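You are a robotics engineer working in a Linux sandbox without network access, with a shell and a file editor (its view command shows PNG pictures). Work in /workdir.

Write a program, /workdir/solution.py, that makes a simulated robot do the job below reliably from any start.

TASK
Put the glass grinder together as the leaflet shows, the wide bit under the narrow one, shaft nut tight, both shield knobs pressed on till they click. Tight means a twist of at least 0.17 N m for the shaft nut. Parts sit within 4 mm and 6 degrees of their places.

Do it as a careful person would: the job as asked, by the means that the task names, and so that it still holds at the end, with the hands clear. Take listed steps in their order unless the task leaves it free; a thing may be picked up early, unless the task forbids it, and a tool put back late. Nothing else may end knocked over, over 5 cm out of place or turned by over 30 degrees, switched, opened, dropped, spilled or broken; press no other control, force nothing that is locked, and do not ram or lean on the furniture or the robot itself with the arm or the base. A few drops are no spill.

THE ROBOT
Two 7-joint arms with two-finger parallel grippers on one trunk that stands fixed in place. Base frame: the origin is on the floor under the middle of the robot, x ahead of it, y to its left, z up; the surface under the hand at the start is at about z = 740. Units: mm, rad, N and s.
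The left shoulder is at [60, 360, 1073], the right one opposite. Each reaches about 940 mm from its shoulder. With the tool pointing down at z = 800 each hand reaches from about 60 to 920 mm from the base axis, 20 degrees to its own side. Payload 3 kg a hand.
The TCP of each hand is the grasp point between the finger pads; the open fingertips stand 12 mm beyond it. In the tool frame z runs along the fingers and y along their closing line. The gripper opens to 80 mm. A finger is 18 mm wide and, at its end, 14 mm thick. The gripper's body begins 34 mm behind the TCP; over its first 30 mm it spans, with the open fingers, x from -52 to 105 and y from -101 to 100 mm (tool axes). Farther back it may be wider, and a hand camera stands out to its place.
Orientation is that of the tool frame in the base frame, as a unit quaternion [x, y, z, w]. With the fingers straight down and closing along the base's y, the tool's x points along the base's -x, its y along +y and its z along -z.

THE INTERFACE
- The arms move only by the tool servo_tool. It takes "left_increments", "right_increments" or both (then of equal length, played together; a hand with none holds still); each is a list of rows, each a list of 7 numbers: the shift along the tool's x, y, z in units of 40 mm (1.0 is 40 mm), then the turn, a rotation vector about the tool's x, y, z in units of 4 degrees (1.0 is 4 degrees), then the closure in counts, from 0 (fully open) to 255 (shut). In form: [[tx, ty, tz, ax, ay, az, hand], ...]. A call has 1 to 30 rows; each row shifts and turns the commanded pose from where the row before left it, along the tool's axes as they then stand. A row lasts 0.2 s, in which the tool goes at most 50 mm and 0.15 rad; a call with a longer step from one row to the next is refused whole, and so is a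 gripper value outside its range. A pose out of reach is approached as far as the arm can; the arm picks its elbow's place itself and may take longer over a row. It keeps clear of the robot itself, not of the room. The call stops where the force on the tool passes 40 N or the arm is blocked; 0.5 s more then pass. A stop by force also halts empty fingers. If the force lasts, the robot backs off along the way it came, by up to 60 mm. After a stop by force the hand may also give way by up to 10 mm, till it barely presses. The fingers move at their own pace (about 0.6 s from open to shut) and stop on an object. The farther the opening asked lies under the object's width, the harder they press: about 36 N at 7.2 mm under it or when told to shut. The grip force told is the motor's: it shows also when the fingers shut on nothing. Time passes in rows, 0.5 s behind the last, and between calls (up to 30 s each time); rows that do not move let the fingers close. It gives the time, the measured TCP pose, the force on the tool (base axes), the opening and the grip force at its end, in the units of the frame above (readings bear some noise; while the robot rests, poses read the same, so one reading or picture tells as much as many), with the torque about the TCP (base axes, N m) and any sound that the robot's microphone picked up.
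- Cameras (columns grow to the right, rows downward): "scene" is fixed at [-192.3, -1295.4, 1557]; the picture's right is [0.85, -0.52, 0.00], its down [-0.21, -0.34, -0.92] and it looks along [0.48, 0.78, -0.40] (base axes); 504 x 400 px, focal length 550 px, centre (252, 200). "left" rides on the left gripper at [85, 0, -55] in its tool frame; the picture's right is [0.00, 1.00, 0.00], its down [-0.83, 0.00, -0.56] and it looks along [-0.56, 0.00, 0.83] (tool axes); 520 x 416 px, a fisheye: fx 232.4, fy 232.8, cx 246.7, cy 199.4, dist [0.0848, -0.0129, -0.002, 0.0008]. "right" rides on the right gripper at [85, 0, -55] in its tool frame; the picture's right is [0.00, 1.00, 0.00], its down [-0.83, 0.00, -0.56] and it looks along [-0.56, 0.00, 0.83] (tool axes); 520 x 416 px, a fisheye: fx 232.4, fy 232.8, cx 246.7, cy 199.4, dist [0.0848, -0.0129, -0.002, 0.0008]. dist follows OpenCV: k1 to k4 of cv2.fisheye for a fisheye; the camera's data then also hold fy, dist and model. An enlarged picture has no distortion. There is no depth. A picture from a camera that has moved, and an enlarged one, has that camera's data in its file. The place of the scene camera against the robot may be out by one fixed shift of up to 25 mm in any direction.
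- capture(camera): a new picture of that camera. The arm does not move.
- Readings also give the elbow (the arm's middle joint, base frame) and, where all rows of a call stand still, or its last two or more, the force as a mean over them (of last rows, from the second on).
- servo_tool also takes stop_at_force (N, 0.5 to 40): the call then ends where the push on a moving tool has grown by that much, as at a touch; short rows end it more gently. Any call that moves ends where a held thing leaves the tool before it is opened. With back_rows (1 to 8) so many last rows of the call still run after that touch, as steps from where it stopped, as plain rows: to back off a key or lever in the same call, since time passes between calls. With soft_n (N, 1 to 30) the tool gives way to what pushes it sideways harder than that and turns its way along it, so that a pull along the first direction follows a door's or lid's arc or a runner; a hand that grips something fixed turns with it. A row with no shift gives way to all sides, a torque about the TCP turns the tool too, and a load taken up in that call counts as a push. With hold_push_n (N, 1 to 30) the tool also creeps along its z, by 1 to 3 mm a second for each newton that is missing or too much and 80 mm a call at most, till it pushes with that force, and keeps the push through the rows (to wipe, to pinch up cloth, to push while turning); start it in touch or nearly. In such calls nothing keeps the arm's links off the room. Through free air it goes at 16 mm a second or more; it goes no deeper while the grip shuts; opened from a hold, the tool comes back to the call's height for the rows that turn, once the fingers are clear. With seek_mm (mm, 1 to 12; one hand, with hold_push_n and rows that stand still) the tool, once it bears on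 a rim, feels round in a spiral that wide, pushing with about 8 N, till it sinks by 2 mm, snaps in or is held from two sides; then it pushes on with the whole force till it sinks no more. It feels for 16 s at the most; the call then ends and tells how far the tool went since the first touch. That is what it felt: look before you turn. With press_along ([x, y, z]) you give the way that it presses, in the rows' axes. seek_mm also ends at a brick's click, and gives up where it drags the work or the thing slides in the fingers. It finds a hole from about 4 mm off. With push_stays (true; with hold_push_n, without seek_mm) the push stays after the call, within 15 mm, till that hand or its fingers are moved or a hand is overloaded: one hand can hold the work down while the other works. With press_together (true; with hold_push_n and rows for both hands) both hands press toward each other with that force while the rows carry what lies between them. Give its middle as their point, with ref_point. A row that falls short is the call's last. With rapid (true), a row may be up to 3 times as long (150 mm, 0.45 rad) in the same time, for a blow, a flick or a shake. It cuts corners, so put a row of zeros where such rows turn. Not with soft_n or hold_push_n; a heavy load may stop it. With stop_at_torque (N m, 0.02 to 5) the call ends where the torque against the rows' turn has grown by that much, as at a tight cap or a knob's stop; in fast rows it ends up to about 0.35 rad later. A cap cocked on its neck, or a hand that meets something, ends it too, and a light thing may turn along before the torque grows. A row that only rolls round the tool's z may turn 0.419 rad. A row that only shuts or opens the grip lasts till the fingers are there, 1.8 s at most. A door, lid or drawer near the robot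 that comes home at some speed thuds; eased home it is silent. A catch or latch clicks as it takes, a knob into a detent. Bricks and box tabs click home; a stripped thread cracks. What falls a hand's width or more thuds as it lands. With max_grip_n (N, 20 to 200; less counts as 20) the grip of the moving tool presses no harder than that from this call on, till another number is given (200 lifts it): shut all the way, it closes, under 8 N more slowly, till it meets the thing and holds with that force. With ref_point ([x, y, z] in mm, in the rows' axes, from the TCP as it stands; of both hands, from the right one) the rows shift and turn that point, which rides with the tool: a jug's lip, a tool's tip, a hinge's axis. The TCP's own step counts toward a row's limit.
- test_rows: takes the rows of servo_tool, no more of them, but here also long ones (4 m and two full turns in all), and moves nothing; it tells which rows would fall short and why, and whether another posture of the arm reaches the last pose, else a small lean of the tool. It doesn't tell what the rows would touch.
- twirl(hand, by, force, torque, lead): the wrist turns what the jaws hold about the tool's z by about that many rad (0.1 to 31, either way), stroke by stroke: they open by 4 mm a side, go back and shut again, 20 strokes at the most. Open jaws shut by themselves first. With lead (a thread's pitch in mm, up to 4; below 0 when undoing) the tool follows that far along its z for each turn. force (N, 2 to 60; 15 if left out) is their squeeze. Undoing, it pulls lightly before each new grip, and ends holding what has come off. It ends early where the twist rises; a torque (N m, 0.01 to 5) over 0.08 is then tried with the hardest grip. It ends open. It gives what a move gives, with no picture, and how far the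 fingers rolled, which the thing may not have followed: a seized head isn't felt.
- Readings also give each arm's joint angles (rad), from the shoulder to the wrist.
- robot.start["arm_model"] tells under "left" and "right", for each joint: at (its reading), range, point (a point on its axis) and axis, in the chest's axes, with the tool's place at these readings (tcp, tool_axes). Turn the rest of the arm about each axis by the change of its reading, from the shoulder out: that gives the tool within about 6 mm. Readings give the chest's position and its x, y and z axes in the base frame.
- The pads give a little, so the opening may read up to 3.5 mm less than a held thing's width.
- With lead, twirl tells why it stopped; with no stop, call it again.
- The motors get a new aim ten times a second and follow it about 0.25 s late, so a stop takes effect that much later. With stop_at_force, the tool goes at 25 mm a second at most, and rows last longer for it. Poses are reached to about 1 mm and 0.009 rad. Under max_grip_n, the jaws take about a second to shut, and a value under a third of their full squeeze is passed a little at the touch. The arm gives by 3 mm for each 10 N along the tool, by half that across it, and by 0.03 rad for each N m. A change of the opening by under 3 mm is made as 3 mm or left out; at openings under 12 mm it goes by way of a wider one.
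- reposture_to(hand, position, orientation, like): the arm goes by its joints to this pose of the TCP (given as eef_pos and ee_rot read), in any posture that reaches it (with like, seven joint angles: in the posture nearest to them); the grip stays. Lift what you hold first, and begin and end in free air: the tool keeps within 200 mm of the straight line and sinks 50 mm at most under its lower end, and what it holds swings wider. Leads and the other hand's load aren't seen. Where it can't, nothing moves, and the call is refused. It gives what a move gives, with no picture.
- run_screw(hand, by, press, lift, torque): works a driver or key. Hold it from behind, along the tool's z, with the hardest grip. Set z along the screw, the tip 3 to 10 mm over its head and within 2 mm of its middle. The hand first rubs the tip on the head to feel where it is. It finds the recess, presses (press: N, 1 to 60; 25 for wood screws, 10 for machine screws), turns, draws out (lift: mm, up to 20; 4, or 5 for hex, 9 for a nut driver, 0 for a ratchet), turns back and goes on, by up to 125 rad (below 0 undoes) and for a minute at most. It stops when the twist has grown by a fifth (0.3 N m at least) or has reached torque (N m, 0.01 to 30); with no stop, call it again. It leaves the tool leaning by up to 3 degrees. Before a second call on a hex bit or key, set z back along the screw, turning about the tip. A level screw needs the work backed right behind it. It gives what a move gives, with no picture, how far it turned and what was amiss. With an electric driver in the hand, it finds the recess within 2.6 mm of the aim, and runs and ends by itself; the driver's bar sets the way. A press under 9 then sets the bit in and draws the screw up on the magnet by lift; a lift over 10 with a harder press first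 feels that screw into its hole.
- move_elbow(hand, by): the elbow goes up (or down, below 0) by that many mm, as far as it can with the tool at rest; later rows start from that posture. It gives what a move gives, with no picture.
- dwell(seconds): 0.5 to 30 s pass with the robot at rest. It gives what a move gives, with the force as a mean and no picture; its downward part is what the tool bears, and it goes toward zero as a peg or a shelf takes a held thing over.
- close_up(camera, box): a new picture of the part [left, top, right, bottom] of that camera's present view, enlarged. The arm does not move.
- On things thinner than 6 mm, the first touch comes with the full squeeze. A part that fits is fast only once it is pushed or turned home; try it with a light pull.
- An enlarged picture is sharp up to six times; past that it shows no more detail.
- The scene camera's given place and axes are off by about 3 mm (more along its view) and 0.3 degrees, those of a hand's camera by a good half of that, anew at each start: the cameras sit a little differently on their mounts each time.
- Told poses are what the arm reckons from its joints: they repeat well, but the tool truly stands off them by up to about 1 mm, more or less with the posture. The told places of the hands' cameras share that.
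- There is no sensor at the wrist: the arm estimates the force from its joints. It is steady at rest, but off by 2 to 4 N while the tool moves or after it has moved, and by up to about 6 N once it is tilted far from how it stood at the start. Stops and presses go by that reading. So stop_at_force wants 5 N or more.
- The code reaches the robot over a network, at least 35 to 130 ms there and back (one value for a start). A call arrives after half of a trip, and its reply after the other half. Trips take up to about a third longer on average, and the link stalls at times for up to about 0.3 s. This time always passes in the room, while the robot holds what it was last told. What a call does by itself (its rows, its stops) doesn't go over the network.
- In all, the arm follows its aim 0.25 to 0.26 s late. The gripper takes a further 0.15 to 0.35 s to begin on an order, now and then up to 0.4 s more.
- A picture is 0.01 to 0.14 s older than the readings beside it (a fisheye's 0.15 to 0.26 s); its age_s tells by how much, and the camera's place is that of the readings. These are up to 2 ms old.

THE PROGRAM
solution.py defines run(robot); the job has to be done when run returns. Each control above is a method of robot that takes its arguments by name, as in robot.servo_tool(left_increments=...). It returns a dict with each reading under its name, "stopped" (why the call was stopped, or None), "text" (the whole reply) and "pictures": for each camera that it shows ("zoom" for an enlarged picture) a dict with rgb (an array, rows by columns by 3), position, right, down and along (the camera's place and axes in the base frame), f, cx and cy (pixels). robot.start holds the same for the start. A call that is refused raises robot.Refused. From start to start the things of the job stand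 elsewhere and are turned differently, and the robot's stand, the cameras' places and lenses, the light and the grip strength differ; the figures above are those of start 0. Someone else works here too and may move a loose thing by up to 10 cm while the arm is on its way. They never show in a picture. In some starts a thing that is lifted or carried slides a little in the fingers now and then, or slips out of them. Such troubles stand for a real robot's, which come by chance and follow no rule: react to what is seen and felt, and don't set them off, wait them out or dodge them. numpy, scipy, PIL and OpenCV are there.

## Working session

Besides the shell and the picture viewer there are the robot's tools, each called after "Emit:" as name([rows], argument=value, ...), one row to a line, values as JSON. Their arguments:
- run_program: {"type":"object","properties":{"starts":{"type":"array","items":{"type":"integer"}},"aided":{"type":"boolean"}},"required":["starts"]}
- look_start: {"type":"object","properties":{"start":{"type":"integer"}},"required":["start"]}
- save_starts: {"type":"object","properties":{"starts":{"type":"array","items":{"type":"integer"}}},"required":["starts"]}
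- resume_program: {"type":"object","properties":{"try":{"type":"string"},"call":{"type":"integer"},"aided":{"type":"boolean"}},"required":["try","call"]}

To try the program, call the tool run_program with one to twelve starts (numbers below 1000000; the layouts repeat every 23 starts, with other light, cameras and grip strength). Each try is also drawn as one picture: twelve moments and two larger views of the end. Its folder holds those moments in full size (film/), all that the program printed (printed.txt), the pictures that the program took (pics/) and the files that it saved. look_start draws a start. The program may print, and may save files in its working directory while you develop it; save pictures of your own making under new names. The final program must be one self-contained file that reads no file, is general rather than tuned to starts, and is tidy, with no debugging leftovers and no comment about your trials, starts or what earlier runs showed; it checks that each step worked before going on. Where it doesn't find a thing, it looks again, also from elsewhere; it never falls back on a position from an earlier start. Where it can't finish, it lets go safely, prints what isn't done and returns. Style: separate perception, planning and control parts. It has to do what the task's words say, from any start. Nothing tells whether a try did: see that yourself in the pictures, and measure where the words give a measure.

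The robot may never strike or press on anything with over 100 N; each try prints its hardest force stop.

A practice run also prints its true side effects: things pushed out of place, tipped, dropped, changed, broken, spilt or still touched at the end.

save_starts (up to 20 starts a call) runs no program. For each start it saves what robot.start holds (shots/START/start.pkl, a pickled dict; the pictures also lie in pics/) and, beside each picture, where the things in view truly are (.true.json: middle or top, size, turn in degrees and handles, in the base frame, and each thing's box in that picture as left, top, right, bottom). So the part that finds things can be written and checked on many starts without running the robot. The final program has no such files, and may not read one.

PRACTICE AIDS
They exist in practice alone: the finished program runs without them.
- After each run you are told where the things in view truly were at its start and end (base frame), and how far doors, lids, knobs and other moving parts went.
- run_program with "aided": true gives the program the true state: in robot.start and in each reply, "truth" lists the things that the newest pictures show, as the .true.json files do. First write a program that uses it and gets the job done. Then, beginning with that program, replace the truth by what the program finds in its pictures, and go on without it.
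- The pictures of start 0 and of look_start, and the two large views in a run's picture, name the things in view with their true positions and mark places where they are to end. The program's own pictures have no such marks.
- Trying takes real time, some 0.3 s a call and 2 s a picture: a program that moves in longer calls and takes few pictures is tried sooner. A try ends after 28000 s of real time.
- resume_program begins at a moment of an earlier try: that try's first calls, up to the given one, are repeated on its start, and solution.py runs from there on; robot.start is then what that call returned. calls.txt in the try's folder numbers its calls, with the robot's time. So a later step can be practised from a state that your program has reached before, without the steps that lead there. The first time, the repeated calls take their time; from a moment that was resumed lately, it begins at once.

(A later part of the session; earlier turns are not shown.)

```bash
cd /workdir; cat src/job.py
```

```text
from handle import *

# ======================================================================
# CONTROL: the job, step by step
# ======================================================================

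TRIES = 14
LIGHT_PUSH = 15.0
TWIST = 0.25
PITCH = 1.25
ROUGHLY, CLOSELY = belief((1, 1, 0.5), (0.05, 0.05, 0.06)), belief((0.5, 0.5, 0.4), (0.04, 0.04, 0.04))


class Job(Handler):
    """Puts the grinder together. placed holds the parts that are in or on their seats, secured the steps felt to hold."""

    def __init__(self, robot):
        super().__init__(robot)
        self.steps, self.placed, self.secured = leaflet_steps(), {}, set()
        self.slid, self.reserved, self.vetted, self.sought, self.doubted = [], [], set(), set(), set()
        self.is_housing_sure, self.misfits = True, 0

    @property
    def housing(self):
        return self.scene.of_kind(HOUSING)[0]

    @property
    def assembly(self):
        return [self.housing, *self.placed.values()]

    def seat_of(self, step):
        """Where a step's part belongs, going by the housing and by the parts that take it."""
        home = self.housing.pose
        mates = [(mate, place) for mate, place in step.mates if mate in self.placed]
        if not mates:
            return home @ step.seat
        planned = np.array([(*place, step.seat[2, 3] + step.entry) for _, place in mates])
        actual = np.array([carry(inverse(home) @ self.placed[mate].pose @ inverse(mate.seat), point)
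                           for (mate, _), point in zip(mates, planned)])
        swing = heading(actual[-1] - actual[0]) - heading(planned[-1] - planned[0])
        return home @ shift(*actual.mean(0)[:2]) @ turn(Z, swing) @ shift(*-planned.mean(0)[:2]) @ step.seat

    def above(self, step, height):
        return moved(self.seat_of(step), Z * height)

    def offset(self, step, pose):
        """How far a pose of a step's part is beside its seat, and above it."""
        way = carry(pose, step.kind.shape.centre) - carry(self.seat_of(step), step.kind.shape.centre)
        return length(way[:2]), way[2]

    def misfit(self, message):
        """A mishap that casts doubt on where the housing stands."""
        self.is_housing_sure = False
        self.misfits += 1
        return Mishap(message)

    def refit_mates(self, step, views):
        """Measures how the parts that take a step's part stand within the play of their own seats."""
        for mate in {mate for mate, _ in step.mates if mate in self.placed}:
            thing, lean = self.placed[mate], 1.0 if mate.kind is POST else 0.05
            trust = belief((0.4, 0.4, 0.1), (lean, lean, 0.3), pivot=-thing.kind.shape.centre)
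            pose, score = refit(thing.kind, thing.pose, views, self.scene.bodies(thing), trust)
            thing.pose = pose if score > DOUBTFUL else thing.pose

    def route_for(self, step, thing, bodies=None):
        """The route of a thing to a step's seat, or to a free spot if there is no step."""
        bodies = bodies or self.obstacles(thing)
        spot = find_free_spot(self.arms, Space(bodies + self.reserved))
        return plan_route(self.arms, thing, step, step and self.above(step, step.short), Space(bodies), spot, self.shunned)

    def slidable(self):
        """The groups of things that can be slid aside: the assembly, and each holder with what stands on it."""
        groups = [self.assembly]
        for holder in self.scene.of_kind(BOARD) + self.scene.of_kind(RACK):
            groups.append([holder] + [thing for thing in self.scene.things if holder.carries(thing)])
        return groups

    def loose(self, kind):
        return [thing for thing in self.scene.of_kind(kind) if thing not in self.placed.values()]

    def held(self):
        return next((arm.load for arm in self.arms if arm.load), None)

    def advance(self, thing, route):
        """Does the next leg of a route."""
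        if route.drag:
            self.drag(thing, route.pick, route.drag)
        elif route.pick.arm.load is None:
            self.fetch(thing, route.pick)
        elif route.rest:
            self.vetted.add(self.set_down(route.pick.arm, route.rest))
        else:
            self.hand_over(route.give, route.take)

    def set_aside(self, thing):
        """Moves a small thing, held or not, to a free place."""
        while thing in self.scene.things:
            route = self.route_for(None, thing)
            if route is None:
                raise Mishap(f"no hand can move the {thing.kind.name}")
            self.advance(thing, route)

    def make_room(self, thing):
        """Slides a large neighbour away from a thing that no hand can get at."""
        stuck = [kind for kind, home in self.slid if length(home - self.scene.of_kind(kind)[0].centre) < 5]
        plan = plan_room(self.arms, thing, [group for group in self.slidable() if stuck.count(group[0].kind) < 2], self.scene)
        if plan is None:
            self.forget(thing, may_stand=True)
            raise Mishap(f"no hand can get at the {thing.kind.name}")
        group, way, in_the_way = plan
        self.reserved += displaced(group, 0) + displaced(group, way)
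        for other in in_the_way:
            self.set_aside(other)
        self.slid.append((group[0].kind, group[0].centre))
        self.slide(group, way)

    def bring_out(self, thing):
        """Gets a hemmed-in thing within the hands' reach."""
        if not self.held() and self.route_for(None, thing) is None:
            self.make_room(thing)
        if thing.kind.can_be_set_down:
            self.set_aside(thing)
        for arm in self.arms:
            if arm.load:
                self.put_down(arm)

    def slide_back(self):
        """Undoes the last slide that made room."""
        kind, home = self.slid[-1]
        for group in self.slidable() * 2:
            if group[0].kind is kind and length(home - group[0].centre) > 8:
                self.slide(group, (home - group[0].centre) * (1, 1, 0))
        self.slid.pop()
        self.reserved = self.reserved if self.slid else []

    def first_stranded(self):
        """The first small part that no hand could bring to its seat when its turn comes, or None."""
        seats = {}
        for step in self.steps:
            for thing in [thing for thing in self.loose(step.kind) if thing not in seats and step not in self.placed][:1]:
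                if thing.kind.can_be_set_down and thing not in self.vetted:
                    bodies = [(other.kind.shape, seats.get(other, other.pose)) for other in self.scene.things if other is not thing]
                    if self.route_for(step, thing, self.scene.fixtures + bodies) is None:
                        return thing
                    self.vetted.add(thing)
                seats[thing] = self.seat_of(step)
        return None

    def seek(self, kind):
        """Looks for a missing thing, unless that has just been in vain."""
        if kind not in self.sought:
            self.sought.add(kind)
            self.look_for(kind)
            self.sought.remove(kind)

    def clear_the_way(self):
        """Finds what is missing, and brings out what the growing assembly would shut in."""
        for kind in LOOSE_KINDS:
            if len(self.scene.of_kind(kind)) < LOOSE_KINDS.count(kind):
                self.seek(kind)
        while thing := self.held() or self.first_stranded():
            self.bring_out(thing)
        while self.slid:
            self.slide_back()
        return True

    def take_up(self, step):
        """Gets a step's part into a hand that can seat it; returns the stance in which it can."""
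        for _ in range(12):
            things = [self.held()] if self.held() else self.loose(step.kind) or [self.look_for(step.kind)]
            routes = [(route, thing) for thing in things if thing.kind is step.kind and (route := self.route_for(step, thing))]
            route, thing = min(routes, key=lambda pair: pair[0].cost, default=(None, things[0]))
            if route is None:
                self.bring_out(thing)
            elif route.place and route.pick.arm.load:
                return route.place
            else:
                self.advance(thing, route)
        raise Mishap(f"the {step.name} does not come to lie as needed")

    def line_up(self, stance, step):
        """Brings a hand's load right over its seat, going by sight."""
        arm, shape, space = stance.arm, step.kind.shape, Space(self.obstacles())

        def load_and_seat():
            return np.vstack([carry(pose, shape.corners) for pose in (self.above(step, step.entry - 10), arm.load.pose)])

        def measure(views=None):
            if self.check_hold(arm, views):
                raise Mishap(f"the {step.name} has slid in the fingers")

        arm.hold = inverse(stance.tool) @ self.above(step, step.short)
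        height = next(height for height in itertools.count(step.entry + 30, 10)
                      if space.room(shape, self.above(step, height), 10) >= 10)
        self.go(arm, withdrawn(arm, arm.bearing(self.seat_of(step)), Z * height))
        wide = arm.views(carry(self.housing.pose, HOUSING.shape.corners))
        score = refit_group(self.scene, self.assembly, wide, levelled(self.housing.pose, TABLE), ROUGHLY)
        if score < UNLIKELY and step not in self.doubted:
            self.doubted.add(step)
            raise self.misfit("the housing is not where it was")
        measure()
        if step.kind.is_slim and (views := self.side_views(arm, load_and_seat())):
            measure(align(self.scene, self.assembly, views))
        arm.slide(withdrawn(arm, arm.bearing(self.seat_of(step)), Z * height))
        if arm.feel(arm.bearing(self.above(step, step.entry + 5)), TOUCH, 5.0):
            raise self.misfit(f"the {step.name} met something on its way down")
        close = arm.views(load_and_seat())
        measure(close)
        refit_group(self.scene, self.assembly, wide + close, levelled(self.housing.pose, TABLE), CLOSELY)
        self.refit_mates(step, wide + close)
        arm.aim(arm.bearing(self.above(step, step.entry + 2.5)))

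    def insert(self, arm, step, short):
        """Lets the load down till it is short mm above its seat; where it catches, feels for the way and pushes."""
        if step.push > LIGHT_PUSH:
            arm.set_opening(0)
        clicks, near = self.link.clicks, 5 if step.clicks else 3
        left = self.lower(arm, self.above(step, short))
        for _ in range(5):
            if left < near:
                break
            arm.press(step.push, [arm.pose] * 2, seek_mm=3)
            before, left = left, self.offset(step, arm.load.pose)[1] - short
            if before - left < 1.5:
                break
        if left < near and (self.link.clicks == clicks if step.clicks else left > 1.2):
            arm.press(step.push, [arm.pose] * 10)
        if step.clicks and self.link.clicks > clicks:
            self.secured.add(step)

    def screw_down(self, arm, step):
        """Starts the load on its thread and turns it till it is tight."""
        thing = arm.load
        if self.offset(step, thing.pose)[1] > step.entry and self.lower(arm, self.above(step, step.entry - 4)) > 5:
            arm.press(step.push, [arm.pose] * 2, seek_mm=3)
        arm.load = None
        self.placed[step] = thing
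        for _ in range(5):
            stopped = arm.act("twirl", hand=arm.name, by=31, force=15, torque=TWIST, lead=PITCH)["stopped"]
            if "rose to the torque" in str(stopped):
                self.secured.add(step)
                break
        thing.pose = self.seat_of(step)

    def drive(self, arm, step, short):
        """Puts the load, which is lined up, into its seat and lets it go."""
        thing = arm.load
        if step.screwed:
            self.screw_down(arm, step)
        else:
            self.insert(arm, step, short)
            if self.offset(step, thing.pose)[1] > step.entry - max(2.5, step.entry / 5):
                raise self.misfit(f"the {step.name} does not go into its seat")
        self.placed[step] = thing
        self.let_go(arm)
        self.inspect(step, arm.views(carry(thing.pose, thing.kind.shape.corners)))

    def drive_on(self, step):
        """Takes a new hold of a part that stands proud of its seat, and drives it on."""
        thing = self.placed[step]
        stance = plan_regrip(self.arms, step, self.seat_of(step), Space(self.obstacles(thing)))
        if stance is None:
            raise Mishap(f"no hand can get at the {step.name}")
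        height = self.offset(step, thing.pose)[1]
        thing.pose = self.above(step, height)
        stance.tool = moved(stance.tool, Z * height)
        hold = inverse(stance.tool) @ thing.pose
        self.take_hold(thing, stance)
        stance.arm.hold = hold
        del self.placed[step]
        self.drive(stance.arm, step, 0.0)

    def is_at_seat(self, step, thing, views, least):
        """Do pictures show a step's part at its seat? If so they set its pose, and whether it counts as placed."""
        align(self.scene, [part for part in self.assembly if part is not thing], views)
        seat, blockers = self.seat_of(step), self.scene.bodies(thing)
        pose, score = find_seated(step, seat, views, blockers)
        if score < least:
            return False
        self.placed[step], thing.pose = thing, rolled_right(step.kind, pose, views, blockers)
        beside, height = self.offset(step, pose)
        if beside > 3.2 or step.kind.gap(thing.pose, seat)[1] > 12:
            del self.placed[step]
        elif height < 2.5:
            thing.pose = moved(pose, -Z * height) if step.kind.wobble > 1 else seat
        return True

    def seat_views(self, step, count, views, *left_out):
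        """Pictures of a seat and of the way into it, from so many other sides than some earlier ones."""
        centre = carry(self.above(step, step.entry / 3), step.kind.shape.centre)
        eyes = [view.eye for view in views] + edge_on(self.seat_of(step), centre) * step.kind.is_slim
        return self.look_at(centre, 12 + step.entry / 2 + step.kind.shape.radius, count, *left_out, earlier=eyes)

    def inspect(self, step, views):
        """Measures how a placed part sits in its seat; it is lost if it is not there at all."""
        thing = self.placed[step]
        for count in (1, 2):
            with contextlib.suppress(Mishap):
                views = views[-2:] + self.seat_views(step, count, views, thing)
            if self.is_at_seat(step, thing, views, LIKELY if count == 1 else DOUBTFUL):
                return
        self.forget(thing, may_stand=True)
        raise Mishap(f"the {step.name} is not in its seat")

    def look_in_seat(self, step):
        """Looks whether a part that went missing over its seat has come to rest in it."""
        thing = Thing(step.kind, self.seat_of(step))
        is_near = length((self.lost[step.kind] - thing.centre)[:2]) < 15
        if is_near and self.is_at_seat(step, thing, self.seat_views(step, 2, []), LIKELY):
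            self.recall(thing)

    def is_done(self, step):
        return (step in self.placed and self.offset(step, self.placed[step].pose)[1] < 1
                and (step in self.secured or not (step.screwed or step.clicks)))

    def forget(self, thing, may_stand=False):
        super().forget(thing, may_stand)
        self.placed = {step: part for step, part in self.placed.items() if part in self.scene.things}
        self.secured &= set(self.placed)

    def recover(self):
        """Draws the hands up from whatever they have met."""
        for arm in self.arms:
            if arm.pose[2, 3] < 1020:
                with contextlib.suppress(Mishap):
                    arm.servo(straight(arm.pose, withdrawn(arm, arm.pose, Z * 40), 5.0), stop_at_force=30)

    def attempt(self, step):
        """Works on a step; tells whether it is done."""
        if not self.is_housing_sure:
            self.is_housing_sure = True
            self.measure_housing(self.assembly)
        if self.misfits >= 3 and self.held() and self.held().kind.can_be_set_down:
            self.misfits = 0
            self.set_aside(self.held())
        if step.kind in self.lost and step not in self.placed:
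            self.look_in_seat(step)
        for kind in list(self.lost):
            self.seek(kind)
        if self.is_done(step):
            while self.slid:
                self.slide_back()
            return True
        if step in self.placed:
            self.drive_on(step)
        else:
            stance = self.take_up(step)
            self.line_up(stance, step)
            self.drive(stance.arm, step, step.short)
        return False

    def persist(self, name, work):
        """Does some work till it tells that it is done, over again after mishaps; tells whether it got done."""
        self.shunned, self.sought, self.misfits = [], set(), 0
        for _ in range(TRIES):
            try:
                if work():
                    return True
            except Exception as mishap:
                print(f"{name}: {mishap}")
                self.recover()
        return False

    def do(self, step):
        return self.persist(step.name, lambda: self.attempt(step)) or self.is_done(step)

    def put_down(self, arm):
        """Leaves a hand's load on a free part of the table."""
        thing, spot = arm.load, find_free_spot(self.arms, Space(self.obstacles()))
        tool = moved(arm.pose, spot - thing.centre)
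        corners = np.vstack([carry(tool @ arm.hold, thing.kind.shape.corners), carry(tool, hand_shape(80).corners)])
        tool = moved(tool, Z * (TABLE - corners[:, 2].min()))
        self.go(arm, moved(tool, Z * 40))
        arm.feel(moved(tool, -Z * 3), TOUCH, 3.0)
        self.let_go(arm)
        self.forget(thing, may_stand=True)

    def leave(self):
        """Empties the hands and draws them clear."""
        for arm in self.arms:
            if arm.load:
                self.put_down(arm)
        for arm in self.arms:
            self.park(arm)
        return True

    def assemble(self):
        """Does the steps in their order as far as it can; returns those that are not done."""
        if self.persist("survey", self.survey):
            self.persist("clearing the way", self.clear_the_way)
            for step in self.steps:
                if not self.do(step) and step not in self.placed:
                    break
        self.persist("leaving", self.leave)
        return [step for step in self.steps if not self.is_done(step)]


def run(robot):
    undone = Job(robot).assemble()
    print("Not done: " + ", ".join(step.name for step in undone) if undone else "The grinder is put together.")
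```

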